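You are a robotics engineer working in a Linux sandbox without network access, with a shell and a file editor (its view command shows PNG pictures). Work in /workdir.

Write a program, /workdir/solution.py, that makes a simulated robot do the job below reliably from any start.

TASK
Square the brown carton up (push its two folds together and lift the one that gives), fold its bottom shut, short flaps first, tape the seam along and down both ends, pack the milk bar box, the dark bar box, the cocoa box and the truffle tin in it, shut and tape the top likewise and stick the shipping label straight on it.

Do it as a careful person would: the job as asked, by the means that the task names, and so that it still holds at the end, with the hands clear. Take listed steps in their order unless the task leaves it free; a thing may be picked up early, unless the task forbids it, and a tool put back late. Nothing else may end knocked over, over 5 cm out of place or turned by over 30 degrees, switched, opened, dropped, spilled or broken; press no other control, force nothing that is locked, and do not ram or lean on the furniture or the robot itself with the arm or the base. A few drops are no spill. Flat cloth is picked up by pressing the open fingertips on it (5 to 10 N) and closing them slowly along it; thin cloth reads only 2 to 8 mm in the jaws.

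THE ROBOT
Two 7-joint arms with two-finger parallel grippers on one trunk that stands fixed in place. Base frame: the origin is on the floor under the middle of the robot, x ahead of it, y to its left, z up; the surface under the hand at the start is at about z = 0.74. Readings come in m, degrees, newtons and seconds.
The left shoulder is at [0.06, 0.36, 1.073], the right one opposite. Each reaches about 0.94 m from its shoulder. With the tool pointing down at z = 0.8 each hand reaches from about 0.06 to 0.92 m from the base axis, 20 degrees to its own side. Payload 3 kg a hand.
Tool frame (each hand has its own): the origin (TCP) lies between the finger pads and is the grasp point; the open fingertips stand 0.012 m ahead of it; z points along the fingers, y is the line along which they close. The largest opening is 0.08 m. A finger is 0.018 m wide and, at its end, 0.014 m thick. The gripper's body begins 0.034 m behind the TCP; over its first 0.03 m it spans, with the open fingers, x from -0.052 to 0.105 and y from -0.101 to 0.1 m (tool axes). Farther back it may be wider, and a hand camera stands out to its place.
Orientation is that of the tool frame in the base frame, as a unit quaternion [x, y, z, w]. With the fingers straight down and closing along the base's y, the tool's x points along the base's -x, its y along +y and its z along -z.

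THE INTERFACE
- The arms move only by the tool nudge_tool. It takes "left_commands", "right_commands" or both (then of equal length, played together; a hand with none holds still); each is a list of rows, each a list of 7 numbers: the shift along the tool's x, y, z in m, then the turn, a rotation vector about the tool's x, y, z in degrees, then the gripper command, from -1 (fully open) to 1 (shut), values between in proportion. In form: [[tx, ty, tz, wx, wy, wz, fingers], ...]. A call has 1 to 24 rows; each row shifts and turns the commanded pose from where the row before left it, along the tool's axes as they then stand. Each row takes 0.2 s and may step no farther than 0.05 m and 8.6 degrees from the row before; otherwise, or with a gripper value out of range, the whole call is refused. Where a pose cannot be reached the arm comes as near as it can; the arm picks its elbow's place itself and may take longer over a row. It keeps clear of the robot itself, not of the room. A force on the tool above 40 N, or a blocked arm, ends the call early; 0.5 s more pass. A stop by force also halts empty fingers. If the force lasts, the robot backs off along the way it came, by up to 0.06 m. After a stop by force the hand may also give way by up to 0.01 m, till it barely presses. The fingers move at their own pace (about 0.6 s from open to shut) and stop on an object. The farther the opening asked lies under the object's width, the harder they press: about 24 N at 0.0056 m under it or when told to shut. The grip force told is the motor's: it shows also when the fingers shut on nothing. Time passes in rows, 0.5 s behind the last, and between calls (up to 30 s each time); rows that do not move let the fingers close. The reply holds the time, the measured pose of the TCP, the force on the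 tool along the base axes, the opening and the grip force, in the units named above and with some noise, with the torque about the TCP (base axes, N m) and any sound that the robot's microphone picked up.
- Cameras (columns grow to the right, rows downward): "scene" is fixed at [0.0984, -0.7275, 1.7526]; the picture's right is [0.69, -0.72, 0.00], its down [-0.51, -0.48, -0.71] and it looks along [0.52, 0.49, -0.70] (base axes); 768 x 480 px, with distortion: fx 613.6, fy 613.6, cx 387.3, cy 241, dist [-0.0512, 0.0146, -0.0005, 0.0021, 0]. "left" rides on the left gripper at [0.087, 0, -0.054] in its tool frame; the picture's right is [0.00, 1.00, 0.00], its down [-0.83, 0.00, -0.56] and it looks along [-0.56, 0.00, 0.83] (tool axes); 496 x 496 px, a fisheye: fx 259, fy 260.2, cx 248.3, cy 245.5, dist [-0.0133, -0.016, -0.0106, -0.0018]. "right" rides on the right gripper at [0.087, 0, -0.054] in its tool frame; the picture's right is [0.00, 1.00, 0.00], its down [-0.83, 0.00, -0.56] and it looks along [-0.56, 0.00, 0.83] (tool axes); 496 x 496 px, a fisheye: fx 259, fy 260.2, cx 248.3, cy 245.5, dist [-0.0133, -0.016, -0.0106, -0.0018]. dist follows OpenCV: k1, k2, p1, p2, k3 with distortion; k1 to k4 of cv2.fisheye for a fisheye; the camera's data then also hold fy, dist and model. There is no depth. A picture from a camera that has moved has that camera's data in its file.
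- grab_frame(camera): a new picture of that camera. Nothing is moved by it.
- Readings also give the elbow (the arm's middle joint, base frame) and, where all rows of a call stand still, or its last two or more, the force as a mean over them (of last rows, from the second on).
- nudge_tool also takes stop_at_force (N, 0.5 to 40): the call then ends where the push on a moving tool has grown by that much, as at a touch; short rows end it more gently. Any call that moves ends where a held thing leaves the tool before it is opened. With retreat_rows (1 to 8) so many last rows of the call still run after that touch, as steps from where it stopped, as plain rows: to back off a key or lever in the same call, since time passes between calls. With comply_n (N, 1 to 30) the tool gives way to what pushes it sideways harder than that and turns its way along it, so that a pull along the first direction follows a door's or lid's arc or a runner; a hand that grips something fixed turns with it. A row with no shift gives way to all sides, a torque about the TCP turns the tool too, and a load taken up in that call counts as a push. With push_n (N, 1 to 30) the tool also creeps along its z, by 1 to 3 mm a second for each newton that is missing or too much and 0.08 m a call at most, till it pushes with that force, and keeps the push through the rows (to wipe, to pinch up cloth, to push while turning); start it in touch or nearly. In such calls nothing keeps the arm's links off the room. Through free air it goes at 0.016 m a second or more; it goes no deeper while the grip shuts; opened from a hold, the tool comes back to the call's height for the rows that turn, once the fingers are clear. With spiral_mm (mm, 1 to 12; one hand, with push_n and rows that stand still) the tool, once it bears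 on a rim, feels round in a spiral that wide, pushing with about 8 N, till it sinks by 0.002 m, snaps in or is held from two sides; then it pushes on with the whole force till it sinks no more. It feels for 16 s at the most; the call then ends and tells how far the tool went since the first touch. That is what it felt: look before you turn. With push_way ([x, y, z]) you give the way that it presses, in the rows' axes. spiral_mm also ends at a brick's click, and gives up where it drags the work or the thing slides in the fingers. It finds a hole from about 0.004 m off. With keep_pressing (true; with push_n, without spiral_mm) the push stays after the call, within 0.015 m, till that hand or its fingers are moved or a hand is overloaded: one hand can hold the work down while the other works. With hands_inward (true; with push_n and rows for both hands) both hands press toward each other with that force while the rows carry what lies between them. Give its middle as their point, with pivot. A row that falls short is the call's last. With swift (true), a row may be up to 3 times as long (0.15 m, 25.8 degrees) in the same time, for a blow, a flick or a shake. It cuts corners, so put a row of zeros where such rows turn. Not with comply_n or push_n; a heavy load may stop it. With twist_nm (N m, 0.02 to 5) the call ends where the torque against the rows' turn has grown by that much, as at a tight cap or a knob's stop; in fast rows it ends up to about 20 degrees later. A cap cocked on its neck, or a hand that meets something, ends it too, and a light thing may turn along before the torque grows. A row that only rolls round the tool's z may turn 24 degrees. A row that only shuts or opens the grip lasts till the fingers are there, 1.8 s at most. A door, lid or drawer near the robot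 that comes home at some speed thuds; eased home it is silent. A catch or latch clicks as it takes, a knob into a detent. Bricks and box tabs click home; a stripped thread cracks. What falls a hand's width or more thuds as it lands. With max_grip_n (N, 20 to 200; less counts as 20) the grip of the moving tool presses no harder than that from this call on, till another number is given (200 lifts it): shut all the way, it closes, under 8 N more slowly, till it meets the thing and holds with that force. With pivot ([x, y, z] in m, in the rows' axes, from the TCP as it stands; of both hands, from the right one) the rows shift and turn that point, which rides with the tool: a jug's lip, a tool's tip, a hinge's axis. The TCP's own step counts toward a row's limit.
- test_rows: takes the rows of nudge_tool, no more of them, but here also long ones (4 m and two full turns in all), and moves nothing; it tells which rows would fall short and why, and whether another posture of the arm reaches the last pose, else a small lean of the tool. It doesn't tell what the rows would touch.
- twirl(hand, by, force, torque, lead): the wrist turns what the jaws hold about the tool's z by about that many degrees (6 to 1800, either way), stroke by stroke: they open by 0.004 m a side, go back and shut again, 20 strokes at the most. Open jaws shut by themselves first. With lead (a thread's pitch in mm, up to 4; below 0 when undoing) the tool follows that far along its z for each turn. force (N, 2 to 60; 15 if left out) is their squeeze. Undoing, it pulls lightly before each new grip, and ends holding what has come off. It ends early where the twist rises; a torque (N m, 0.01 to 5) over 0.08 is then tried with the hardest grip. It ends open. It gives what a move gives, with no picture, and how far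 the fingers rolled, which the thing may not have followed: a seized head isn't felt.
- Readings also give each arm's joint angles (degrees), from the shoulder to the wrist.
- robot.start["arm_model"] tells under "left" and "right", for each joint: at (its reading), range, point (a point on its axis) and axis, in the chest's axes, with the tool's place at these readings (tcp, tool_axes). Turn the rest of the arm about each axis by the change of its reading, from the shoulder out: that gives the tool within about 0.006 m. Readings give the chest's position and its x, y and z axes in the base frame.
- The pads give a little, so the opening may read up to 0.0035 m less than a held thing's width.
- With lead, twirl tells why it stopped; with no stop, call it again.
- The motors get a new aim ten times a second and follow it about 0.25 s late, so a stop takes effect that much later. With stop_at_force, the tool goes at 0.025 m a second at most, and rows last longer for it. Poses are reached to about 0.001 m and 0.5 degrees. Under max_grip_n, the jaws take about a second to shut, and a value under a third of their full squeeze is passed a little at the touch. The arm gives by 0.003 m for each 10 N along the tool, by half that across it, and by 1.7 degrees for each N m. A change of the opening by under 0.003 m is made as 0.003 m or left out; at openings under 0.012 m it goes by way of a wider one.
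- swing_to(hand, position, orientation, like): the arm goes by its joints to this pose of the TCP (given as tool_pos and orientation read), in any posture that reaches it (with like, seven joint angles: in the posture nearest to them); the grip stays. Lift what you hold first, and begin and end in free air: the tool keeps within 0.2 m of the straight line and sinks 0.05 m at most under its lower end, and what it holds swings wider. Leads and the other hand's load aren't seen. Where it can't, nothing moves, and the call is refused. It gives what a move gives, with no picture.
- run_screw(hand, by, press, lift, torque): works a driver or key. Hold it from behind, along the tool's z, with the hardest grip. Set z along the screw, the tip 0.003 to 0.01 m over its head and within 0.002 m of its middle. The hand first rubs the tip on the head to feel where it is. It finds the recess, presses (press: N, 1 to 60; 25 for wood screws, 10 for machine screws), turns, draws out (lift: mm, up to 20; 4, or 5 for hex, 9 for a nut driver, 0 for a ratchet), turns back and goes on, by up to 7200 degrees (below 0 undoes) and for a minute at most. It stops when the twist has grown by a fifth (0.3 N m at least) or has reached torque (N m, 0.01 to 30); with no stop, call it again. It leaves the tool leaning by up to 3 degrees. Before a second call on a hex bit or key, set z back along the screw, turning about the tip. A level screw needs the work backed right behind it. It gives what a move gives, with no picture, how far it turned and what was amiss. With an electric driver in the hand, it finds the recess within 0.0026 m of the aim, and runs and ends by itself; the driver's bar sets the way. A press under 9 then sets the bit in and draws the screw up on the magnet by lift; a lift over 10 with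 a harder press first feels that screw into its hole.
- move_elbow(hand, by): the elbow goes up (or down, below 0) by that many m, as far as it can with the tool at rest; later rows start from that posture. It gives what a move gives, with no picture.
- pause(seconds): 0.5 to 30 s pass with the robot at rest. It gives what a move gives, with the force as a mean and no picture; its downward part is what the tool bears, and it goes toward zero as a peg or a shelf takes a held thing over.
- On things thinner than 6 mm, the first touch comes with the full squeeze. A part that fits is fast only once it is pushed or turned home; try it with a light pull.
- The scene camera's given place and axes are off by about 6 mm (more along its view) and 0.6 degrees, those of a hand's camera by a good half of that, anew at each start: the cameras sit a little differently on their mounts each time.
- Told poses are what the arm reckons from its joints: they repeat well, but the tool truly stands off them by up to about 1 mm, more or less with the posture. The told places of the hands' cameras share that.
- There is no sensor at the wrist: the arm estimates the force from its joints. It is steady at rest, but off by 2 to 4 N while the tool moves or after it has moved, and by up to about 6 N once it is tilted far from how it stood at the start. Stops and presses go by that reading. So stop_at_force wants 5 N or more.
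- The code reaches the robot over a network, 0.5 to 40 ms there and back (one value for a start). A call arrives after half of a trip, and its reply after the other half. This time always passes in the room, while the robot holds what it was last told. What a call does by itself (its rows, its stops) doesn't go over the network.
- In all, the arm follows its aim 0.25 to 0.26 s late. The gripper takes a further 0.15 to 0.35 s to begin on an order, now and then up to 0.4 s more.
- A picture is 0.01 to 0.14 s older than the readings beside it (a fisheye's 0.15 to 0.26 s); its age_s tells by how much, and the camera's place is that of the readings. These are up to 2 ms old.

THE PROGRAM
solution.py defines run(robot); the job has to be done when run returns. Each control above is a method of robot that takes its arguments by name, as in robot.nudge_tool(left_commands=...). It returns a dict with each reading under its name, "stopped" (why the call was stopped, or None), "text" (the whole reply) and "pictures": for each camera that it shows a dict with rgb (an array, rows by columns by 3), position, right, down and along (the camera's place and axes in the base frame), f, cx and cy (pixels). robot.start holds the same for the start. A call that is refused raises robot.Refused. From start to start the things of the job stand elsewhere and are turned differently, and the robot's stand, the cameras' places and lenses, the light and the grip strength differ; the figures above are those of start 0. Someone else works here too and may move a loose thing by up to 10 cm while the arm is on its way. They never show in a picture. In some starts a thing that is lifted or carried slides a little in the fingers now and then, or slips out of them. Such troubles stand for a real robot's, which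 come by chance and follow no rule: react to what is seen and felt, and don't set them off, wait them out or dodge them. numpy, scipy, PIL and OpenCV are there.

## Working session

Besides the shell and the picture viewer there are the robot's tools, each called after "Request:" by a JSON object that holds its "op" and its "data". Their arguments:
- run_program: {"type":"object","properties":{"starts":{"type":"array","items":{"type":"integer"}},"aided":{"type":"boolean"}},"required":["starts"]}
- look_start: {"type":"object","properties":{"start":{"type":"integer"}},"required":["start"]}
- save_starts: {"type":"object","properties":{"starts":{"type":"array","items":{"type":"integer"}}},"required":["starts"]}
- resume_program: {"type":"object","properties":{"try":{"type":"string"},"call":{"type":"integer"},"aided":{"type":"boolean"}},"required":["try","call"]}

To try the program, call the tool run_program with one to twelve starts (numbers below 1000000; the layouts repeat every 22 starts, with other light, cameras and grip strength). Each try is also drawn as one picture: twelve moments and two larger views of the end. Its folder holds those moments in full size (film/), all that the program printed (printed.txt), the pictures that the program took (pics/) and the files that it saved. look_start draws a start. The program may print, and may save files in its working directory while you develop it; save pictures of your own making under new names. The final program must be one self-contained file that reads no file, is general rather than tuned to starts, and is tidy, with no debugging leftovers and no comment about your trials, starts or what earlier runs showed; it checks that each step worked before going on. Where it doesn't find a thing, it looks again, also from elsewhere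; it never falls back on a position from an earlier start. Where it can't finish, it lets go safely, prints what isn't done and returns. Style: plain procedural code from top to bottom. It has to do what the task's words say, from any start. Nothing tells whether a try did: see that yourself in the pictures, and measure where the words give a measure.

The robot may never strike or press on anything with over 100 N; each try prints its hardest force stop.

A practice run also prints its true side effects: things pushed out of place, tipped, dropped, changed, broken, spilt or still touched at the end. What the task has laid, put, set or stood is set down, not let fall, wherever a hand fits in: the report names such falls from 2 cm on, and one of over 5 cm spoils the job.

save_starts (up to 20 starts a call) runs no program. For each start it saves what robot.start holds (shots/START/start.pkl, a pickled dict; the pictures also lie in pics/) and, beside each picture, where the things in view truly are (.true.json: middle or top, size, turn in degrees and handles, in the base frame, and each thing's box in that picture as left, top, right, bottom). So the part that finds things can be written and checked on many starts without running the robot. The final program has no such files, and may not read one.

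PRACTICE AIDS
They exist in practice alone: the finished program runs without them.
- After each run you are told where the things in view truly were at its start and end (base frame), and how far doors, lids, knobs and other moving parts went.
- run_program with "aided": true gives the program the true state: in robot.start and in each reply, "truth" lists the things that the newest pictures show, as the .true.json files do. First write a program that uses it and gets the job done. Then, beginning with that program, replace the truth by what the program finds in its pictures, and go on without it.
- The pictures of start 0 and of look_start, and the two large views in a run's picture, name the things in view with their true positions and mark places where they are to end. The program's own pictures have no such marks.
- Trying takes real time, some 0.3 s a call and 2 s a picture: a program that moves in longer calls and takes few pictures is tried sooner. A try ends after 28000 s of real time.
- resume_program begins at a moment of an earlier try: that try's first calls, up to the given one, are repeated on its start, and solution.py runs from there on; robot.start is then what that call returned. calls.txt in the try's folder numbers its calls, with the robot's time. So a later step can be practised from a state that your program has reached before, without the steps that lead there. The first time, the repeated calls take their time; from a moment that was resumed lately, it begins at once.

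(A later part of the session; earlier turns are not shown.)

```bash
cd /workdir; sed -n 420,790p src/job.py
```

```text
    raise Trouble('the tape gun lies where it cannot be taken')


def pull_gun():
    """Drag a gun that the jaws cannot get at, under the fingertips, to the open part of the table."""
    place, lie = S['gun']
    start = placed(gun_frame(place, lie), vec(0.035, -0.003, 0))
    start[2] = TABLE + (0.108 if abs(lie) == 90 else 0.057)
    goal = vec(0.725 + 0.055 * cos(place[2]), -0.58 + 0.03 * sin(place[2]), start[2])
    way = poke(start, np.minimum(start, (0.84, -0.56, 1)), goal)
    if not go_one('right', shifted(way[0], -0.018 * Z), touch=6):
        height = S['at']['right'][0][2] - 0.007
        go_one('right', *[at_height(pose, height) for pose in way], step=0.01)
        log('pulled', dev('right'))  # DEV
        S['gun'] = place + goal - start, lie


def topple_gun():
    """Push a gun that stands on its edge over, toward the open part of the table."""
    frame = gun_frame(*S['gun'])
    top = at_height(on(frame, (vec(0.038, 0.01, 0), np.eye(3))), TABLE + 0.088)[0]
    side = frame[1][:, 2] * np.sign(frame[1][:, 2] @ (vec(0.74, -0.62, 0) - top))
    go_one('right', *poke(top - 0.062 * side, top + 0.035 * side), step=0.01)


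def right_gun():
    """Lift a gun that lies amiss by its butt, so that it swings down between the pads, and tip it over its nose onto its plate.

    False if the hand cannot get at the butt."""
    def grasp(way, pitch):
        return vec(-0.138, -0.016, 0.002 * face), axes(vec(sin(pitch), 0, -face * cos(pitch)), way * Y)

    def tipping(slope):
        nose = vec(0.1535, -0.016, np.interp(slope, [20, 50], [0.003, -0.003]))
        lean = np.interp(slope, [5, 45], [0, 55 - pitch])
        return on(upright(RIGHTING_PLACE), (nose + rot(Y, slope) @ vec(-0.2915, 0, 0.028), axes(vec(sin(lean), 0, -cos(lean)), way * Y)))

    face = cos(S['gun'][1])
    for pitch, way in grid((0, 25, -25), (face, -face)):
        pose = on(gun_frame(*S['gun']), grasp(way, pitch))
        if is_free(pose) and posture('right', shifted(pose, 0.3 * Z), 0.4) is not None:
            break
    else:
        return False
    if grip_gun(grasp(way, pitch)):
        go_one('right', shifted(S['aim']['right'], 0.3 * Z), step=0.02)
        travel('right', shifted(tipping(85), 0.035 * Z))
        hang_off()  # DEV
        go_one('right', *[tipping(slope) for slope in span(85, 0, 3)], step=0.02)
        hang_off()  # DEV
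        S['gun'] = RIGHTING_PLACE, 0
        release('right')
    return True


def take_gun():
    for _ in range(9):
        look_at_gun()
        place, lie = S['gun']
        apart = S['lying'] or place[1] < -0.52
        if apart and abs(lie) == 90 and place[0] < 0.82:
            topple_gun()
        elif apart and lie == 0 and is_free(gun_grasp(place)):
            if grip_gun(GUN_GRASP):
                go_one('right', shifted(S['aim']['right'], 0.03 * Z), step=0.01)
                expect(holds('right', 0.0215), 'the tape gun has slipped')
                return
        elif not (apart and abs(lie) != 90 and right_gun()):
            pull_gun()
    raise Trouble('the tape gun could not be taken')


def carry_gun(pose, like=None):
    """Bring the gun over or under a pose of the hand, keeping it low over the table."""
    hull = (brick((-0.153, -0.063, -0.029), (0.153, 0.063, 0.029)) - GUN_GRASP[0]) @ GUN_GRASP[1]
    way = [S['aim']['right']] + route('right', pose, like)[0]
    way = [blend(a, b, k) for a, b in zip(way, way[1:]) for k in (0.5, 1)]
    go_one('right', *[at_height(pose, TABLE + 0.03 - (hull @ pose[1][2]).min()) for pose in way], step=0.03)


def lay_gun(place):
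    carry_gun(gun_grasp(place))
    set_down('right', gun_grasp(place))
    S['gun'] = place, 0
    look_at_gun()
    expect(S['gun'][1] == 0 and near(S['gun'][0], place, 0.03, 20), 'the tape gun does not lie where it should')


def check_gun():
    """The left hand looks whether the handle is still at its place between the right pads."""
    def shape(x):
        p, R = on(GUN_GRASP, (vec(x[0], 0, x[1]), rot(Y, x[2])))
        return [placed(S['at']['right'], (gun_handle() - p) @ R)]

    travel('left', camera_pose(shape(np.zeros(3))[0].mean(0), -45, 60, 0.33))
    slide, support = fit([picture('left')], 'red', shape, np.zeros(3), vec(0.01, 0.01, 5))
    log('sits', (slide * [1e3, 1e3, 1]).round(1), 'q%.2f' % support)  # DEV
    expect(support > 0.5 and np.linalg.norm(slide[:2]) < 0.009 and abs(slide[2]) < 6, 'the tape gun has slid in the jaws')


def roller_pose(run, slope, press):
    """The hand's pose with the roller pressed on the seam, run from the far top edge, the nose down by slope."""
    radius = 0.012 - press
    far, near = np.clip(run / CORNER, 0, 1) * 90, np.clip((run - CORNER - SEAM) / CORNER, 0, 1) * 90
    along = np.clip(run - CORNER, 0, SEAM)
    down = max(-run, run - 2 * CORNER - SEAM, 0)
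    roller = vec(SEAM / 2 - along + radius * cos(far + near), 0, 0.0528 - down + radius * sin(far + near))
    R = rot(Y, slope) @ rot(X, 90)
    return on(on(box_frame(), (roller - R @ vec(0.1415, -0.0505, 0), R)), GUN_GRASP)


def roll_on(stretch, start, end, slope, press, most, more):
    """Roll over a stretch, and again with more press until its tape is heard to run; returns the press to go on with."""
    for trial in np.arange(press, most + 1e-4, more):
        S['heard'] = ''
        go_one('right', roller_pose(start, slope, trial), roller_pose(end, slope, trial), step=0.004)
        S['bare'] -= set(range(stretch, stretch + S['heard'].count('rip')))
        if stretch not in S['bare']:
            S.setdefault('rolls', []).append('%.0f%s' % (trial * 1000, '*' * (S['heard'].count('rip') - 1) + 'S' * ('snap' in S['heard'])))  # DEV
            return trial
    S.setdefault('rolls', []).append('-')  # DEV
    return press


def run_tape():
    """The left hand holds the flaps shut while the right runs the gun up the far wall, along the seam and down."""
    frame = box_frame()

    def end_hold(height):
        return on(frame, (vec(-0.08, 0, height) + rot(Y, -25) @ vec(0, 0, 0.0158), rot(Y, -25) @ axes(-Z, Y)))

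    def side_hold(height, out=0.05):
        R = rot(X, -35) @ axes(-Z, X)
        return on(frame, (vec(-0.03, out, height + 0.005) - 0.012 * R[:, 2], R))

    ready = roller_pose(-0.049, 78, -0.025)
    aside = shifted(ready, frame[1] @ vec(-0.03, -0.2, 0.04))
    upended = vec(0.72, -0.6, TABLE + 0.23), ready[1]
    carry_gun(upended, GUN_POSTURE)
    go_one('right', aside, step=0.03)
    travel('right', aside, like=GUN_POSTURE)
    go_one('right', shifted(ready, frame[1] @ vec(0, -0.1, 0)), ready, step=0.03)
    settle('right')
    S['jaws']['left'] = 0.06
    check_gun()
    travel('left', end_hold(0.15))
    go_one('left', end_hold(0.11))
    go_one('left', end_hold(0.052), step=0.008)
    S['jaws']['left'] = 0.03
    go_one('left', end_hold(0.052), end_hold(0.047), step=0.001)
    log('hold', dev('left'))  # DEV
    gun_off()  # DEV
    press = 0.006
    for i, (start, end) in enumerate(reversed(END_STRETCHES)):
        press = roll_on(i, -end, -start, 78, press, 0.024, 0.003)
    go_one('right', *[roller_pose(run, 78, -0.001) for run in span(-0.004, CORNER + 0.002, 0.003)], step=0.004)
    press = 0.001
    marks = CORNER + np.linspace(0, SEAM, 13)
    for i, (start, end) in enumerate(zip(marks, marks[1:])):
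        press = roll_on(3 + i, start + 0.005, end - 0.005, 70, press, 0.0115, 0.0015)
        if i == 3:
            go_one('left', end_hold(0.075), step=0.01)
            S['jaws']['left'] = 0.06
            go_one('left', shifted(end_hold(0.08), 0.1 * frame[1][:, 1]), side_hold(0.08, 0.09), side_hold(0.06))
            go_one('left', side_hold(0.043), step=0.004)
            log('side hold', dev('left'))  # DEV
    edge = CORNER + SEAM
    go_one('right', *[roller_pose(edge - 0.004, slope, -0.002) for slope in span(70, 6, 4)])
    go_one('right', *[roller_pose(run, 6, -0.002) for run in span(edge, edge + CORNER + 0.003, 0.003)])
    press = 0.002
    for i, (start, end) in enumerate(edge + CORNER + END_STRETCHES):
        press = roll_on(15 + i, start, end, 6, press, 0.016, 0.002)
    gun_off()  # DEV
    S['heard'] = ''
    end -= 0.004
    go_one('right', *[roller_pose(end, slope, 0.003) for slope in span(6, 30, 4)])
    for slope in span(34, 58, 4):
        go_one('right', roller_pose(end, slope, 0.003), turn=4)
        if 'snap' in S['heard']:
            break
    log('cut', slope, S['heard'], ' '.join(S.pop('rolls')))  # DEV
    away = roller_pose(end, slope, -0.02)
    go_one('right', away, shifted(away, 0.08 * Z), step=0.02)
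    go_one('left', side_hold(0.07), step=0.01)
    stand_by('left')
    go_one('right', shifted(roller_pose(edge, 70, -0.06), frame[1] @ vec(0.05, -0.2, 0)), upended)


def tape_seam():
    take_gun()
    if S['bare']:
        run_tape()
    lay_gun(S['gun_home'] if S['box']['floored'] else gun_parking())
    look_at_carton(flaps=vec(90, 90, 90, 90))
    S['bare'] = S['bare'] & {0, 1, 2} | bare_stretches(picture('left'))
    expect(not S['bare'] and S['box']['flaps'][2:].min() > 75, 'the tape does not hold all along')


# ---------------------------------------------------------------- turning the carton over

def turn_over():
    """Clamp the long walls between both hands' fingertips and roll the carton onto its taped bottom."""
    start = S['box']['place']

    def clamp(angle, press=0.004, lift=0.02, tilt=None):
        place = start + (TURNED_PLACE - start) * angle / 180
        height = 0.1136 * sin(angle) + max(0.126 * cos(angle), -0.053 * cos(angle)) + lift
        frame = on(upright(place, TABLE + height), (np.zeros(3), rot(Y, angle)))
        tilt = np.interp(angle, [20, 160], [10, -10]) if tilt is None else tilt
        pair = []
        for side in (1, -1):
            z, x = -side * cos(tilt) * Y - sin(tilt) * Z, side * sin(tilt) * Y - cos(tilt) * Z
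            edge = 0.009 * np.sign(tilt)
            tip = vec(0, side * (0.0785 - press), edge - 0.008) + edge * x
            pair.append(on(frame, (tip - 0.012 * z, axes(z, np.cross(z, x)))))
        return pair

    wide = clamp(0, -0.03, 0)
    S['jaws'].update(left=0.08, right=0.08)
    for hand, pose, like in zip(HANDS, wide, ((18, 60, 13, 66, 61, 68, -119), (-9, 22, 2, 128, 89, 61, -147))):
        travel(hand, shifted(backed(pose, 0.02), 0.2 * Z), like=like)
    go_both(wide)
    go_both(clamp(0, lift=0), step=0.004)
    log('clamp', dev('left'), dev('right'))  # DEV
    go_both(clamp(0), step=0.005)
    go_both(*[clamp(angle) for angle in span(0, 180, 4.5)])
    go_both(*[clamp(180, tilt=tilt) for tilt in span(-10, -25, 2)])
    go_both(clamp(180, lift=0.001, tilt=-25), step=0.004)
    go_both(clamp(180, -0.02, 0.001, -25), step=0.005)
    go_both([backed(S['aim'][hand], 0.04) for hand in HANDS])
    S['ceiling'] = 0.2
    look_at_carton(place=TURNED_PLACE, floored=True, flaps=vec(0, 0, 0, 0))
    expect(near(S['box']['place'], TURNED_PLACE, 0.035, 9), 'the carton has not come along')


def open_top():
    """Bring the carton to where the left hand can fill it and bend its top flaps outward."""
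    def pair(angle, out=0.0):
        return [flap_push(side, angle, lean, 0.055, out, -1) for side, lean in ((-X, 22), (X, 0))]

    pinch_long_flaps()
    slide_by_flaps(PACK_PLACE, S['box']['a'])
    splay_long_flaps(vec(62, 80))
    look_at_carton()
    approach(pair(0, 0.012), 0.05)
    go_both(pair(0, 0.012), step=0.02)
    go_both(*[pair(angle) for angle in span(0, -90, 6)])
    go_both(*[pair(angle) for angle in span(-90, -30, 10)])
    look_at_carton(flaps=np.r_[-44, -44, S['box']['flaps'][2:]])
    expect(S['box']['flaps'].max() < -18, 'a top flap is in the way')


# ---------------------------------------------------------------- the goods

GOOD_TINTS = {'milk bar box': 'green', 'dark bar box': 'blue', 'cocoa box': 'orange', 'truffle tin': 'red'}
GOODS = tuple(GOOD_TINTS)
# How each is packed: the grasp's pitch, place and depth, then its place, droop and roll in the carton.
PACKING = {'milk bar box': (29, -0.47, 0.002, vec(0.061, -0.016, 0.0072), 13, 18),
           'dark bar box': (29, -0.47, 0.002, vec(-0.061, -0.016, 0.0072), 13, -18),
           'cocoa box': (34, -0.69, 0.002, vec(0, -0.011, 0.0036), 24, 0),
           'truffle tin': (20, 0.0, 0.006, vec(0, -0.007, 0.0036), 0, 0)}


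def half_size(name):
    return vec(0.0285, 0.0285, 0.0185) if 'tin' in name else vec(0.045, 0.026, 0.018)


def width(name):
    return 2 * S['halves'][name][1]


def good_frame(name, place):
    """The frame amid a good's underside. If it is propped on something, its place goes on with its rise, pitch and roll."""
    up, pitch, roll = np.r_[place[3:], 0, 0, 0][:3]
    R, half = rot(Y, pitch) @ rot(X, roll), S['halves'][name][2]
    return on(upright(place, TABLE + half + up), (-half * R[:, 2], R))


def block(low, high, pitch=0.012):
    """Points all over the faces of a block."""
    grid = np.stack(np.meshgrid(*[span(a, b, pitch) for a, b in zip(low, high)]), -1).reshape(-1, 3)
    return grid[((grid == low) | (grid == high)).any(1)]


def hand_points(opening):
    parts = [block((-0.02, -0.101, -0.1), (0.02, 0.101, -0.034), 0.02), block((-0.052, -0.016, -0.078), (-0.028, 0.016, -0.042)),
             block((0.069, -0.013, -0.082), (0.105, 0.013, -0.048)), block((-0.045, -0.045, -0.2), (0.045, 0.045, -0.107), 0.03)]
    for z in span(-0.034, 0.012, 0.008):
        out = opening / 2 + np.interp(z, [-0.02, -0.006, 0.012], [0.026, 0.017, 0.014])
        parts.append([(x, side * y, z) for x in (-0.01, 0.01) for y in (opening / 2, out) for side in (1, -1)])
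    return np.vstack(parts)


def clearance(points, solids):
    """The least distance of the points from the solids, each a frame with half sizes."""
    least = 1.0
    for (p, R), half in solids:
        over = np.abs((points - p) @ R) - half
        least = min(least, (np.linalg.norm(np.maximum(over, 0), axis=1) + np.minimum(over.max(1), 0)).min())
    return least


def solids_near(name, goods, carton):
    """What the hand has to keep clear of at a good: the other goods, the feeder and the open carton."""
    solids = [(backed(good_frame(other, place), -S['halves'][other][2]), S['halves'][other]) for other, place in goods.items() if other != name]
    label = upright(S['label'])
    solids += [(shifted(label, label[1] @ vec(0.026, 0, 0.0375)), vec(0.06, 0.06, 0.0375)),
               (shifted(label, 0.07 * Z), vec(0.06, 0.04, 0.008))]
    if carton is not None:
        frame = upright(carton)
        solids += [(shifted(frame, 0.053 * Z), vec(0.114, 0.079, 0.053)),
                   (shifted(frame, 0.138 * Z), vec(0.112, 0.116, 0.034)), (shifted(frame, 0.13 * Z), vec(0.168, 0.076, 0.03))]
    return solids


def grasp_on(name, pitch, along, depth, roll=0, yaw=0):
    """Jaws across a good, at a share of the way from its middle to its end and this deep under its top."""
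    half = S['halves'][name]
    pose = vec(along * half[0], 0, 2 * half[2] - depth), rot(X, roll) @ rot(Y, -pitch) @ np.diag([1.0, -1, -1])
    return on((np.zeros(3), rot(Z, yaw)), pose)


def grasp_yaws(name):
    return range(0, 360, 20 if 'tin' in name else 180)


def packing_grasps(name):
    return [grasp_on(name, *PACKING[name][:3], yaw=yaw) for yaw in grasp_yaws(name)]


def moving_grasps(name):
    return [grasp_on(name, pitch, along, depth, roll, yaw) for depth, roll in ((0.009, 0), (0.002, 0), (0.002, 9), (0.002, -9))
            for pitch in (0, 25) for along in ((0,) if 'tin' in name else (0, -0.45, 0.45)) for yaw in grasp_yaws(name)]


def grasp_room(name, pose, solids):
    points = placed(pose, hand_points(width(name) + 0.016))
    return clearance(np.vstack([points, points + 0.04 * Z, points + 0.09 * Z]), solids)


def best_grasp(name, place, grasps, solids, margin=0.0):
    """The grasp with the most room and the least twist of the wrist that the left arm reaches, or None."""
    poses = [on(good_frame(name, place), grasp) for grasp in grasps]
    rooms = [min(grasp_room(name, pose, solids), 0.012) for pose in poses]
    for i in sorted(range(len(grasps)), key=lambda i: (-rooms[i], abs(natural('left', poses[i])[6] + 30) // 50)):
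        if rooms[i] > 0.003 + margin and all(posture('left', shifted(poses[i], up * Z), 1 + 30 * margin) is not None for up in (0, 0.22)):
            return grasps[i]
    return None


def outline(name, place):
    half = S['halves'][name]
    return placed(upright(place), block((-half[0], -half[1], 0.017), (half[0], half[1], 0.019)))


def lies_well(name, goods, margin=0.0):
    """Is this good out of the way of the work on the carton, and can it be taken for packing?"""
    return (outline(name, goods[name])[:, 1].min() > 2 * margin
            and best_grasp(name, goods[name], packing_grasps(name), solids_near(name, goods, PACK_PLACE), margin) is not None)


def obstacles(name, carton):
    """What a good has to keep clear of: the carton, flat while its place is None, and all that the hand has to."""
    flat = [(on(upright(S['lying'][0]), (vec(0, -0.075, 0.018), np.eye(3))), vec(0.127, 0.185, 0.02))] if carton is None else []
    return solids_near(name, S['goods'], carton) + flat


def fits(name, place, solids, gap):
    points, (front, left) = outline(name, place), S['edges']
    return points[:, 0].min() > front + 0.01 and points[:, 1].max() < left - 0.01 and clearance(points, solids) > gap
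```

```bash
cd /workdir; sed -n 790,1111p src/job.py
```

```text
def free_place(name, grasp, carton):
    """The nearest place where this good, held by this grasp, can be set down and lies well."""
    goods, (front, left) = S['goods'], S['edges']
    solids = obstacles(name, carton)
    others = [other for other in goods if other != name and lies_well(other, goods)]
    places = [vec(x, y, goods[name][2] + yaw) for x in span(front + 0.04, 0.86, 0.025) for y in span(0.06, left - 0.04, 0.025)
              for yaw in range(-150, 181, 30)]
    for place in sorted(places, key=lambda p: np.linalg.norm(p[:2] - goods[name][:2]) + 4e-4 * abs(p[2] - goods[name][2])):
        after = {**goods, name: place}
        if (fits(name, place, solids, 0.02) and grasp_room(name, on(upright(place), grasp), solids) > 0.005
                and lies_well(name, after, 0.007) and best_grasp(name, place, [grasp], solids) is not None
                and all(lies_well(other, after) for other in others)):
            return place
    return None


def slide_out(name, carton):
    """Drag a good that the jaws cannot get round, under the fingertips, to where they can."""
    start, solids = S['goods'][name][:3], obstacles(name, carton)
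    gap = min(0.006, clearance(outline(name, start), solids) - 0.001)
    points = hand_points(0.02)
    presses = [grasp_on(name, 0, 0, -0.012 - S['goods'][name][3:4].sum(), yaw=yaw) for yaw in (90, 270)]
    for far in span(0.03, 0.12, 0.015):
        for bearing in range(0, 360, 20):
            way = [start + k * vec(cos(bearing), sin(bearing), 0) for k in span(0, far, 0.015)]
            if not all(fits(name, place, solids, gap) for place in way[1:]):
                continue
            if grasp_room_at_best(name, way[-1], solids) < 0.01:
                continue
            for press in presses:
                poses = [on(upright(place), press) for place in way]
                if (all(clearance(points @ R.T + p, solids) > 0.003 for p, R in poses)
                        and all(posture('left', pose) is not None for pose in (poses[0], poses[-1]))):
                    log('slide', name, start, '->', way[-1])  # DEV
                    S['jaws']['left'] = 0.02
                    travel('left', above(poses[0]))
                    go_one('left', shifted(poses[0], 0.015 * Z), step=0.03)
                    if not go_one('left', shifted(poses[0], -0.008 * Z), touch=6):
                        height = S['at']['left'][0][2] - 0.003
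                        go_one('left', at_height(poses[0], height), at_height(poses[-1], height), step=0.008)
                    S['goods'][name] = way[-1]
                    look_at_goods(name)
                    return True
    return False


def grasp_room_at_best(name, place, solids):
    grasp = best_grasp(name, place, moving_grasps(name), solids)
    return 0 if grasp is None else grasp_room(name, on(upright(place), grasp), solids)


def take_good(name, grasp):
    """Lift a good off the table; False if it is not where it was, or is not caught."""
    pose = on(good_frame(name, S['goods'][name]), grasp)
    S['jaws']['left'] = width(name) + 0.016
    travel('left', above(pose))
    go_one('left', shifted(pose, 0.04 * Z), step=0.03)
    seen = find_good([picture('left')], name, S['goods'][name])
    if near(seen, S['goods'][name], 0.008, 6):
        pose = on(good_frame(name, seen), grasp)
        S['astray'].add(name)
        if go_one('left', shifted(pose, 0.03 * Z), pose, touch=8):
            set_jaws(left=0)
            if holds('left', width(name)):
                S['loads']['left'] = pose
                go_one('left', at_height(pose, TABLE + min(0.17, S['ceiling'] + 0.03)))
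                expect(holds('left', width(name)), 'the %s has slipped' % name)
                return True
            set_jaws(left=width(name) + 0.016)
    log('missed', name, dev('left'))  # DEV
    return False


def move_good(name, carton=None):
    """Set a good down where it lies well; False if there is no way to do so now."""
    grasp = best_grasp(name, S['goods'][name], moving_grasps(name), obstacles(name, carton))
    place = None if grasp is None else free_place(name, grasp, carton)
    log('move', name, S['goods'][name], '->', place)  # DEV
    if place is None:
        return False
    if take_good(name, grasp):
        S['goods'][name] = place
        travel('left', above(on(upright(place), grasp)))
        set_down('left', on(upright(place), grasp))
        S['astray'].remove(name)
    look_at_goods(name)
    return True


def look_at_goods(*needed):
    """Find the goods on the table anew, from more places if the needed ones do not show at once or may have fallen."""
    def find(view):
        views.extend(view)
        for name in unseen[:]:
            if name in S['astray']:
                place = find_fallen(views, name) if len(views) > 2 else None
            else:
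                place = find_good(view, name, S['goods'][name])
            if place is not None:
                S['goods'][name] = place
                S['astray'].discard(name)
                unseen.remove(name)
        return None if set(needed) & set(unseen) else True

    unseen, views = list(S['goods']), []
    looks = [(0.71, 0.12, 0, 22), (0.73, 0.28, 0, 22), (0.75, 0.08, -50, 30), (0.83, 0.1, 180, 0), (0.62, 0.05, 0, 22)]
    peer('left', ' or '.join('the ' + name for name in needed), looks, find)


def make_room():
    """Move the goods that lie where the carton is worked on, or too near to be taken beside it."""
    look_at_goods(*GOODS)
    for _ in range(8):
        awkward = [name for name in GOODS if not lies_well(name, S['goods'])]
        if not any(move_good(name) for name in awkward) and not any(slide_out(name, None) for name in awkward):
            break
    log('awkward', awkward)  # DEV
    if not near(S['gun'][0], gun_parking(), 0.01, 5):
        take_gun()
        lay_gun(gun_parking())
    look_at_carton()


def packing_pose(name, raised):
    """The hand's pose with the good at its place in the carton; raised, it is nearer the middle and more upright."""
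    *grasp, spot, droop, roll = PACKING[name]
    half = S['halves'][name]
    lowest = half[0] * sin(droop) + half[1] * abs(sin(roll)) * cos(droop) + ('tin' in name) * 2 * S['halves']['cocoa box'][2]
    spot = spot * vec(np.interp(raised, [0.01, 0.04, 0.15], [1, 0.9, 0.6]), 1, 1) + (lowest + raised - 0.0522) * Z
    R = rot(Z, -90) @ rot(Y, np.interp(raised, [0.06, 0.15], [droop, 5])) @ rot(X, np.interp(raised, [0.04, 0.15], [roll, max(roll, 3)]))
    return on(on(box_frame(), (spot, R)), grasp_on(name, *grasp))


def stow(name):
    """Lower the good that the left hand holds into the carton."""
    over = at_height(packing_pose(name, 0.15), TABLE + 0.235)
    travel('left', (vec(0.68, 0.14, TABLE + 0.17), over[1]))
    go_one('left', (vec(0.68, 0.08, TABLE + 0.235), over[1]), over)
    expect(holds('left', width(name)), 'the %s has slipped' % name)
    go_one('left', packing_pose(name, 0.06), step=0.02)
    ok = go_one('left', packing_pose(name, 0.04), packing_pose(name, 0.01), packing_pose(name, -0.001), touch=7)
    high = S['at']['left'][0][2] - packing_pose(name, 0)[0][2]
    picture('left'); log('placed', name, ok, '%.1f' % (high * 1e3), dev('left'), TRUTH[name]['centre'], TRUTH[name]['tilt']); held_off(name)  # DEV
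    expect(high < 0.014, 'the %s does not go down' % name)
    set_jaws(left=width(name) + 0.01)
    go_one('left', packing_pose(name, 0.04), packing_pose(name, 0.06), over, step=0.03)
    del S['loads']['left']


def lies_inside(name):
    travel('left', camera_pose(box_frame()[0], 40, 20, 0.31))
    view = picture('left')
    log('inside', name, ['%.3f' % share_inside(view, other) for other in GOODS], TRUTH[name]['centre'], TRUTH[name]['tilt'])  # DEV
    return share_inside(view, name) > (0.08 if 'cocoa' in name else 0.04)


def pack(name):
    for _ in range(6):
        if name in S['astray'] and lies_inside(name):
            del S['goods'][name]
            look_at_carton()
            return
        look_at_goods(name)
        carton = S['box']['place']
        grasp = best_grasp(name, S['goods'][name], packing_grasps(name), solids_near(name, S['goods'], carton))
        if grasp is None:
            expect(move_good(name, carton) or slide_out(name, carton), 'the %s lies where it cannot be taken' % name)
        elif take_good(name, grasp):
            stow(name)
    raise Trouble('the %s could not be packed' % name)


# ---------------------------------------------------------------- the label

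def label_pinch(frame, along, up, pitch):
    """The left hand's pose at the near end of the label, whose frame is given, pitched down toward it."""
    return on(frame, (vec(along, 0, up), axes(vec(cos(pitch), 0, -sin(pitch)), vec(sin(pitch), 0, cos(pitch)))))


def look_at_label():
    looks = [(0.81, 0.1, 0, 24), (0.82, 0.25, 0, 24), (0.85, 0.0, -30, 35), (0.85, 0.1, 180, 0)]
    S['label'] = peer('left', 'the label', looks, lambda views: find_label(views, S['label']))


def take_label():
    """Pinch the end that hangs over the feeder and peel the label off."""
    look_at_label()
    frame = upright(S['label'], TABLE + 0.075)
    S['jaws']['left'] = 0.03
    travel('left', label_pinch(frame, -0.13, 0.2, 40), like=(45, 25, -35, 118, -25, 0, -45))
    go_one('left', label_pinch(frame, -0.09, 0.007, 40))
    settle('left')
    go_one('left', label_pinch(frame, -0.051, 0.007, 40), step=0.01)
    S['jaws']['left'] = 0.018
    go_one('left', label_pinch(frame, -0.041, 0.02, 40), step=0.002)
    set_jaws(left=0)
    go_one('left', label_pinch(frame, -0.036, 0.067, 40), label_pinch(frame, -0.03, 0.12, 40), step=0.005)
    go_one('left', label_pinch(frame, -0.06, 0.17, 40))


def stick_label():
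    """Lay the label along the left long flap, pin its far end, let go of the near one and press all of it on."""
    def dab(along, height, lean=0):
        R = rot(Y, lean) @ axes(-Z, -Y)
        return on(frame, (vec(along, 0, height + 0.009 * sin(lean)) - 0.012 * R[:, 2], R))

    take_label()
    frame = on(box_frame(), (vec(0, 0.036, 0.0528), np.eye(3)))
    go_one('left', label_pinch(frame, -0.011, 0.13, 40))
    settle('left')
    go_one('left', *[label_pinch(frame, *way) for way in ((-0.011, 0.08, 40), (-0.028, 0.06, 45), (-0.039, 0.033, 50))], step=0.005)
    S['jaws']['right'] = 0.04
    travel('right', shifted(dab(0.05, 0.1, 10), -0.2 * frame[1][:, 1]))
    go_one('right', dab(0.06, 0.05, 12), dab(0.04, 0.01, 12), step=0.03)
    go_one('right', dab(0.04, -0.005, 12), step=0.003)
    set_jaws(left=0.02)
    go_one('left', label_pinch(frame, -0.055, 0.033, 50), step=0.004)
    go_one('left', label_pinch(frame, -0.09, 0.04, 50), step=0.004)
    go_one('left', shifted(label_pinch(frame, -0.1, 0.06, 50), 0.2 * frame[1][:, 1]))
    stand_by('left')
    go_one('right', dab(0.04, 0.008, 12), dab(0.03, 0.03))
    for along in span(0.028, -0.046, 0.019):
        go_one('right', dab(along, 0.012), dab(along, -0.005), dab(along, -0.005), dab(along, 0.012), step=0.004)
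    place = vec(*frame[0][:2], S['box']['place'][2])
    seen = watch('the label on the carton', frame[0], lambda views: find_stuck_label(views, place))
    log('label', seen - place, 'q%.2f' % S['support'], TRUTH['shipping label']['centre'], TRUTH['shipping label']['yaw'], TRUTH['shipping label']['foot_top_z'])  # DEV
    expect(near(seen, place, 0.02, 8), 'the label is not straight')


# ---------------------------------------------------------------- the job

def survey():
    """Each hand looks round from above its side of the table, to check its camera and to find the things."""
    go(**{hand: [at_height(S['aim'][hand], 1.08)] for hand in HANDS})
    views = {hand: [] for hand in HANDS}
    for hand, side, point in (('right', -1, vec(0.62, -0.42, 1.13)), ('left', 1, vec(0.62, 0.12, 1.13))):
        for bearing, tilt in ((0, 12), (60, 30), (-60, 30), (0, 42)):
            travel(hand, camera_pose(point, side * bearing, tilt, 0))
            views[hand].append(picture(hand))
        calibrate(views[hand], [])
    lying, S['gun'] = find_lying(views['right'] + views['left'], None, 2), find_gun(views['right'])
    S['goods'] = {name: find_good(views['left'], name) for name in GOODS}
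    flat = 'board', lambda x: lying_shape(np.r_[x, 1.5]), lying and lying[0]
    calibrate(views['right'], [flat, ('red', gun_shape(0), S['gun'] and S['gun'][0])])
    calibrate(views['left'], [flat] + [(GOOD_TINTS[name], good_shape(name), S['goods'][name]) for name in GOODS])
    S['lying'], S['edges'], S['label'] = lying or S['lying'], find_edges(views['left']), find_label(views['left'])
    if lying is None:
        look_at_carton()
    look_at_gun()
    S['gun_home'] = S['gun'][0]
    if S['label'] is None:
        look_at_label()


def bring_back():
    pinch_long_flaps()
    slide_by_flaps(SHUT_PLACE, S['box']['a'], -S['box']['flaps'][2:])
    release_flaps()
    look_at_carton()
    expect(near(S['box']['place'], SHUT_PLACE, 0.015, 6), 'the carton has not come along')


def let_go():
    """After a mishap: take both hands clear of the work, and set down what they still carry."""
    for hand in HANDS:
        pose = S['aim'][hand]
        if hand in S['loads']:
            go_one(hand, shifted(pose, 0.06 * Z), step=0.02)
        elif pose[0][2] < TABLE + S['ceiling'] + 0.03:
            set_jaws(**{hand: S['jaws'][hand] or 0.04})
            go_one(hand, backed(pose, 0.03), step=0.02)
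    rise(*HANDS)
    for hand, pose in list(S['loads'].items()):
        if reading(hand, 'finger_gap') > 0.01:
            stand_by('left' if hand == 'right' else 'right')
            go_one(hand, shifted(S['aim'][hand], (pose[0][1] - S['aim'][hand][0][1]) * 0.6 * Y))
            travel(hand, above(pose))
            set_down(hand, pose)
    S['loads'] = {}


def attempt(step, *arguments):
    """Do a step; where it goes wrong, let go, look at the carton anew and try again. Tells whether it got done."""
    for tries in range(8):
        try:
            if tries:
                let_go()
                look_at_carton()
            step(*arguments)
            return True
        except Trouble as trouble:
            print('%s: %s' % (step.__name__, trouble))
            dev_trouble()  # DEV
    return False


def run(robot):
    S.update(robot=robot, chest=vec(*robot.start['chest position']), at={}, heard='', jaws=dict(left=0.08, right=0.08), loads={},
             mounts={hand: (np.zeros(3), np.eye(3)) for hand in HANDS}, greys={}, ceiling=0.08, lying=(None, 2),
             halves={name: half_size(name) for name in GOODS}, astray=set(),
             box={'place': STANDING_PLACE, 'a': 50, 'floored': False, 'flaps': np.zeros(4)})
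    robot.start.setdefault('arm_model', MODEL)  # DEV
    S['model'] = {hand: {key: np.array(value) for key, value in robot.start['arm_model'][hand].items()} for hand in HANDS}
    note(robot.start)
    S['aim'] = dict(S['at'])
    job = [('finding the things', survey), ('making room', make_room),
           ('opening the carton', erect), ('squaring it up', set_square),
           ('folding the short bottom flaps', fold_short_flaps), ('folding the long bottom flaps', fold_long_flaps),
           ('taping the bottom', tape_seam), ('turning the carton over', turn_over), ('opening its top', open_top),
           *[('packing the ' + name, pack, name) for name in GOODS],
           ('folding the short top flaps', fold_short_flaps), ('sliding the carton back', bring_back),
           ('folding the long top flaps', fold_long_flaps), ('taping the top', tape_seam), ('sticking the label on', stick_label)]
    for i, (_, *step) in enumerate(job):
        if not dev_step(i, job): continue  # DEV
        if not attempt(*step):
            attempt(let_go)
            print('Not done: %s.' % ', '.join(what for what, *_ in job[i:]))
            return
    dev_step(len(job), job)  # DEV
    print('The carton is packed, taped and labelled.')
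```

```bash
cd /workdir; cat src/devlog.py src/devvision.py src/devrun.py src/x7.py; cat dev/sumry.sh dev/lg.sh dev/vt.py; ls runs | tail -8
```

```text
np.set_printoptions(precision=3, suppress=True, linewidth=170)


class Truth(dict):
    def __missing__(self, key):
        return dict(centre=[0, 0, 0], yaw=0, tilt=0, foot_top_z=0, now=0)


TRUTH = Truth()


def log_reply(r):
    for t in r.get('truth', []) or []:
        old = TRUTH.get(t['name'])
        if old and t['name'] in GOODS + ('red tape gun', 'brown carton', 'label feeder') and not S['loads'] and np.linalg.norm(vec(*t['centre']) - old['centre']) > 0.012 and abs(t['centre'][2] - old['centre'][2]) < 0.003:
            log('MOVED', t['name'], old['centre'], old.get('yaw'), t['centre'], t.get('yaw'))
        TRUTH[t['name']] = dict(t, t=S['reply']['time_s'])
    S['calls'] = S.get('calls', 0) + 1
    for l in r['text'].split('\n'):
        if 'out of reach' in l or l.startswith('stopped') or ('heard' in l and 'rip' not in l):
            if 'as was asked' not in l: log('>>', l[:170])
    for h in HANDS:
        if h + '_joint angles' in r and 'model' in S:
            q = np.array(r[h + '_joint angles']); rg = S['model'][h]['range']
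            m = np.minimum(q - rg[:, 0], rg[:, 1] - q)
            key = (h, int(np.argmin(m)), S.get('phase'))
            if m.min() < 6 and key not in S.setdefault('warned', set()):
                S['warned'].add(key); log('LIMIT', h, np.round(q).astype(int).tolist())


def log(*a):
    with open('log.txt', 'a') as fh:
        print('#%d' % (S['calls'] - 1), *a, file=fh)


def tflaps():
    t = S['reply']['time_s']
    sh = lambda n: ''.join('K' if w == 'back' else w[0].upper() for w in n.split()[2:4])
    return ' '.join('%s=%.0f' % (sh(n), v['now']) for n, v in sorted(TRUTH.items()) if 'now' in v and t - v['t'] < 3 and 'KW' != sh(n) != 'RW')


def dev(h, R=np.eye(3)):
    p, Q = S['aim'][h]
    return 'dp%s dr%s F%s g%.1f/%.0f' % (np.round(R.T @ (S['at'][h][0] - p) * 1000, 1), np.round(R.T @ Q @ turn_between(Q, S['at'][h][1]), 1), np.round(R.T @ reading(h, 'force')).astype(int), reading(h, 'finger_gap') * 1e3, reading(h, 'finger_force'))


def keep_shot(hand, shot):
    import pickle
    meta = {k: v for k, v in shot.items() if k != 'rgb'}
    with open('rec.pkl', 'ab') as fh:
        pickle.dump(dict(meta, rgb=shot['rgb'], hand=hand, tool=S['at'][hand], jaws=float(reading(hand, 'finger_gap')), truth=dict(TRUTH), t=S['reply']['time_s'],
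                         call=S['calls'] - 1, phase=S.get('phase'), state={k: v for k, v in S.items() if k in ('box', 'goods', 'gun', 'label', 'lying', 'edges', 'mounts', 'at')}), fh)


def true_place(f, a):
    T = TRUTH
    if f == 'find_lying' and TRUTH['brown carton left wall']['now'] < 20:
        l, k = vec(*T['brown carton left wall']['centre']), vec(*T['brown carton back wall']['centre'])
        d = unit((l - k)[:2])
        return vec(*(k[:2] + d * 0.1499), math.degrees(math.atan2(-d[0], d[1])))
    if f == 'find_box':
        t, k = T['brown carton'], T['brown carton back wall']
        return vec(*((vec(*t['centre']) + vec(*k['centre'])) / 2)[:2], t['yaw'])
    t = T[{'find_lying': 'brown carton', 'find_gun': 'red tape gun', 'find_label': 'shipping label'}.get(f) or a[1]]
    return vec(*t['centre'][:2], t['yaw'] + 90 * (f in ('find_lying', 'find_label')))


def checked(f):
    def g(*a):
        r = f(*a)
        n = f.__name__
        name = a[1][:5] if n == 'find_good' else n[5:]
        if r is None:
            log(name, 'NOT SEEN q%.2f' % S['support'])
            return r
        x = r['place'] if n == 'find_box' else r[0] if n in ('find_lying', 'find_gun') else r[:3]
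        more = ' a%.0f %s' % (r['a'], r['flaps'].round().astype(int)) if n == 'find_box' else ' a%.0f' % r[1] if n == 'find_lying' else ' lie %d' % r[1] if n == 'find_gun' else ''
        try:
            e = (x - true_place(n, a)) * vec(1e3, 1e3, 1) if TRUTH else np.zeros(3)
            e[2] = 0 if 'truf' in name else (e[2] + 90) % 180 - 90
            if n == 'find_box':
                w = ['right top', 'left top', 'back top', 'front top'] if r['floored'] else ['left bottom', 'right bottom', 'back bottom', 'front bottom']
                more += ' true a%.0f %s' % (180 - TRUTH['brown carton back wall']['now'], [round(TRUTH.get('brown carton %s flap' % k, {}).get('now', 999)) for k in w])
        except (KeyError, ValueError):
            e = np.zeros(3)
        if n != 'find_good' or np.abs(e).max() > 3.5 or S['support'] < 0.65:
            log('%s (%.3f %.3f %.0f) e(%.1f %.1f %.1f) q%.2f%s' % (name, *x, *e, S['support'], more))
        return r
    return g


find_lying, find_box, find_good, find_gun, find_label = map(checked, (find_lying, find_box, find_good, find_gun, find_label))


def dev_step(i, job):
    import pickle
    if RESUME and i == 0:
        S['first'], state = pickle.loads(RESUME)
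        first = S['first']; S.update(state['S']); S['gun'] = S['gun'] and (S['gun'][0], {1: 0, -1: 180}.get(S['gun'][1], S['gun'][1])); TRUTH.update(state['T']); S['first'] = first
    if i < S.get('first', 0) or i > LAST:
        return False
    S['phase'] = i
    keep = {k: v for k, v in S.items() if k not in ('robot', 'reply', 'at', 'model', 'warned')}
    pickle.dump((i, {'S': keep, 'T': dict(TRUTH)}), open('state%02d.pkl' % i, 'wb'))
    log('=== step', i, job[i][0] if i < len(job) else 'end', 't=%.0f' % S['reply']['time_s'])
    return i < LAST


def dev_trouble():
    import traceback
    log('TROUBLE', ' < '.join('%s:%d' % (f.name, f.lineno) for f in traceback.extract_tb(__import__('sys').exc_info()[2])[::-1]), __import__('sys').exc_info()[1])
    log(dev('left'), reading('left', 'joint angles').astype(int), dev('right'), reading('right', 'joint angles').astype(int))
    if TRUTH:
        call('grab_frame', camera='scene')
        log(tflaps(), {n[:5]: (t['centre'], t.get('yaw'), t.get('tilt')) for n, t in TRUTH.items() if n in GOODS + ('red tape gun', 'brown carton')})


def gun_off():
    if TRUTH:
        picture('right')
        t = TRUTH['red tape gun']; p, R = on(S['at']['right'], (-GUN_GRASP[1].T @ GUN_GRASP[0], GUN_GRASP[1].T))
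        log('gun off', (R.T @ (t['centre'] - p) * 1e3).round(1), (R.T @ (t['handles'][0] - p) * 1e3 + (94, 16, 0)).round(1), 'g%.1f' % (reading('right', 'finger_gap') * 1e3))


def held_off(name):
    if TRUTH:
        g = grasp_on(name, *PACKING[name][:3]); p, R = on(S['at']['left'], (g[1].T @ (S['halves'][name][2] * Z - g[0]), g[1].T))
        log('held off', (R.T @ (TRUTH[name]['centre'] - p) * 1e3).round(1), 'tilt %.0f true %.0f' % (math.degrees(math.acos(R[2, 2])), TRUTH[name]['tilt']))


def hang_off():
    if TRUTH:
        call('grab_frame', camera='scene'); t = TRUTH['red tape gun']
        d = unit(vec(*t['centre']) - t['handles'][0])
        log('hang', S['at']['right'][0], 'dir', d, 'tilt', t['tilt'], 'yaw', t['yaw'], 'handle-tcp %.1f' % (1e3 * np.linalg.norm(t['handles'][0] - S['at']['right'][0])), 'age %.0f' % (S['reply']['time_s'] - t['t']), dev('right'))


_call = call
DICE = {}


def call(name, **a):
    if 'rng' not in DICE:
        DICE['rng'] = np.random.default_rng(int(abs(S['at']['left'][0].sum() + S['at']['right'][0][2]) * 1e5) + SEED)
        DICE['left'] = {}
    for hand in HANDS:
        key = hand + '_commands'
        if name == 'nudge_tool' and hand in S['loads'] and key in a and S.get('phase') in DROPS:
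            ph = S['phase']
            if DICE.get('load') is not S['loads'][hand]:
                DICE['load'] = S['loads'][hand]
                n = DICE['left'].setdefault(ph, DROPS[ph][0])
                DICE['rows'] = int(DICE['rng'].integers(*DROPS[ph][1:])) if n > 0 and __import__('sys')._getframe(3).f_code.co_name != 'right_gun' else 10 ** 6
            if len(a[key]) >= DICE['rows'] and 'stop_at_force' not in a:
                n = max(1, DICE['rows']); DICE['rows'] = 10 ** 6; DICE['left'][ph] -= 1
                a = {k: v[:n] for k, v in a.items()}
                gap = float(reading(hand, 'finger_gap'))
                a[key][-1][6] = 1 - (gap + 0.012) / 0.04
                _call(name, **a)
                log('DROP', hand, S['at'][hand][0], S['at'][hand][1][:, 2])
                _call(name, **{key: [[0, 0, 0, 0, 0, 0, a[key][-1][6]]] * 3 + [[0, 0, 0, 0, 0, 0, 1]] * 4})
                S['aim'] = dict(S['at'])
                raise Trouble('dropped on purpose')
            DICE['rows'] -= len(a[key])
    return _call(name, **a)


SEED = 0
DROPS = {1: (1, 2, 12), 6: (2, 6, 45), 9: (1, 3, 22), 10: (1, 3, 22), 11: (1, 3, 22), 12: (1, 3, 22), 16: (2, 6, 45)}
#!/bin/bash
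# summary of a batch: sumry.sh 074
for d in $(ls -d /workdir/runs/$1_* | sort -t t -k3 -n); do echo "-- $(basename $d): $(grep '=== step' $d/log.txt | tail -1)"; grep -h "TROUBLE\|>>\|MOVED\|NOT SEEN\|missed" $d/log.txt | grep -v "heard: snap$\|MOVED brown\|lying NOT SEEN\|MOVED.*0\.7[69][1-58]\]\|>> stopped" | cut -c1-${2:-200} | head -${3:-8}; done
#!/bin/bash
# lg.sh run_start a b
echo "--- $1"; awk -v a=$2 -v b=$3 '{n=substr($1,2)+0; if(n>=a&&n<=b) print}' /workdir/runs/$1/log.txt | grep -v "MOVED brown\|>> stopped" | sed "s/{'.*//; s/expect:23 < go:184 < //; s/a move was stopped.*: the/: the/" | cut -c1-${4:-200}
"""vision test harness"""
import sys,pickle,glob,time,numpy as np,cv2
sys.path.insert(0,'/workdir/dev')
import mont
src=lambda n:open('/workdir/src/'+n).read()
G=globals(); exec(compile(src('core.py')+src('vision.py')+src('job.py'),'v','exec'),G)
from scipy.ndimage import map_coordinates
np.set_printoptions(precision=3,suppress=True,linewidth=170)
log=lambda *a:None
def recs(run):
    out=[]
    with open(glob.glob('/workdir/runs/%s*/rec.pkl'%run)[0],'rb') as f:
        while True:
            try: out.append(pickle.load(f))
            except EOFError: break
    S['greys']={}
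    for r in out:
        if r['hand'] not in S['greys']: use(r)
    return out
def reset(): S['mounts']={h:(np.zeros(3),np.eye(3)) for h in HANDS}
reset(); S['halves']={n:half_size(n) for n in GOODS}
def V(v): return make_view(v['hand'],v,v['tool'],v['jaws'])
def show(view,solids,tint,k=3,size=None,reach=3):
    px=project(view,np.vstack(solids)); c=((px.min(0)+px.max(0))/2); r=(size or (px.max(0)-px.min(0)).max()/2+14)
    k=400/(2*r); M=np.array([[k,0,200-k*c[0]],[0,k,200-k*c[1]]])
    im=np.clip(view['rgb']*120,0,255).astype(np.uint8)[:,:,::-1].copy()
    im[view['free']==0]//=2
    im=cv2.warpAffine(im,M,(400,400),flags=cv2.INTER_CUBIC)
    mix,n,t,tot=match_edges(view,tint,solids,reach); at=project(view,mix@np.vstack(solids))
    for s in solids:
        l=s[rim(view,s)]; l=(l[:,None]+(np.roll(l,-1,0)-l)[:,None]*np.linspace(0,0.8,5)[:,None]).reshape(-1,3)
        cv2.polylines(im,[np.round((project(view,l)@M[:,:2].T+M[:,2])*16).astype(np.int32)],True,(255,255,0),1,cv2.LINE_AA,4)
    for p in t@M[:,:2].T+M[:,2]: cv2.circle(im,tuple(np.round(p*16).astype(int).tolist()),20,(255,0,255),-1,cv2.LINE_AA,4)
    return im
def out(ims,cols=3): mont.mont(ims,'/workdir/pics/m.png',cols)

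def tfl(T,floored):
    n=['right top','left top','back top','front top'] if floored else ['left bottom','right bottom','back bottom','front bottom']
    return np.array([T.get('brown carton %s flap'%x,{}).get('now',np.nan) for x in n])

def use(r):
    S.update({k:v for k,v in r['state'].items() if k!='greys'}); return V(r)
082_start31
082_start34
082_start36
082_start39
082_start40
083_start22
083_start23
083_start40
```

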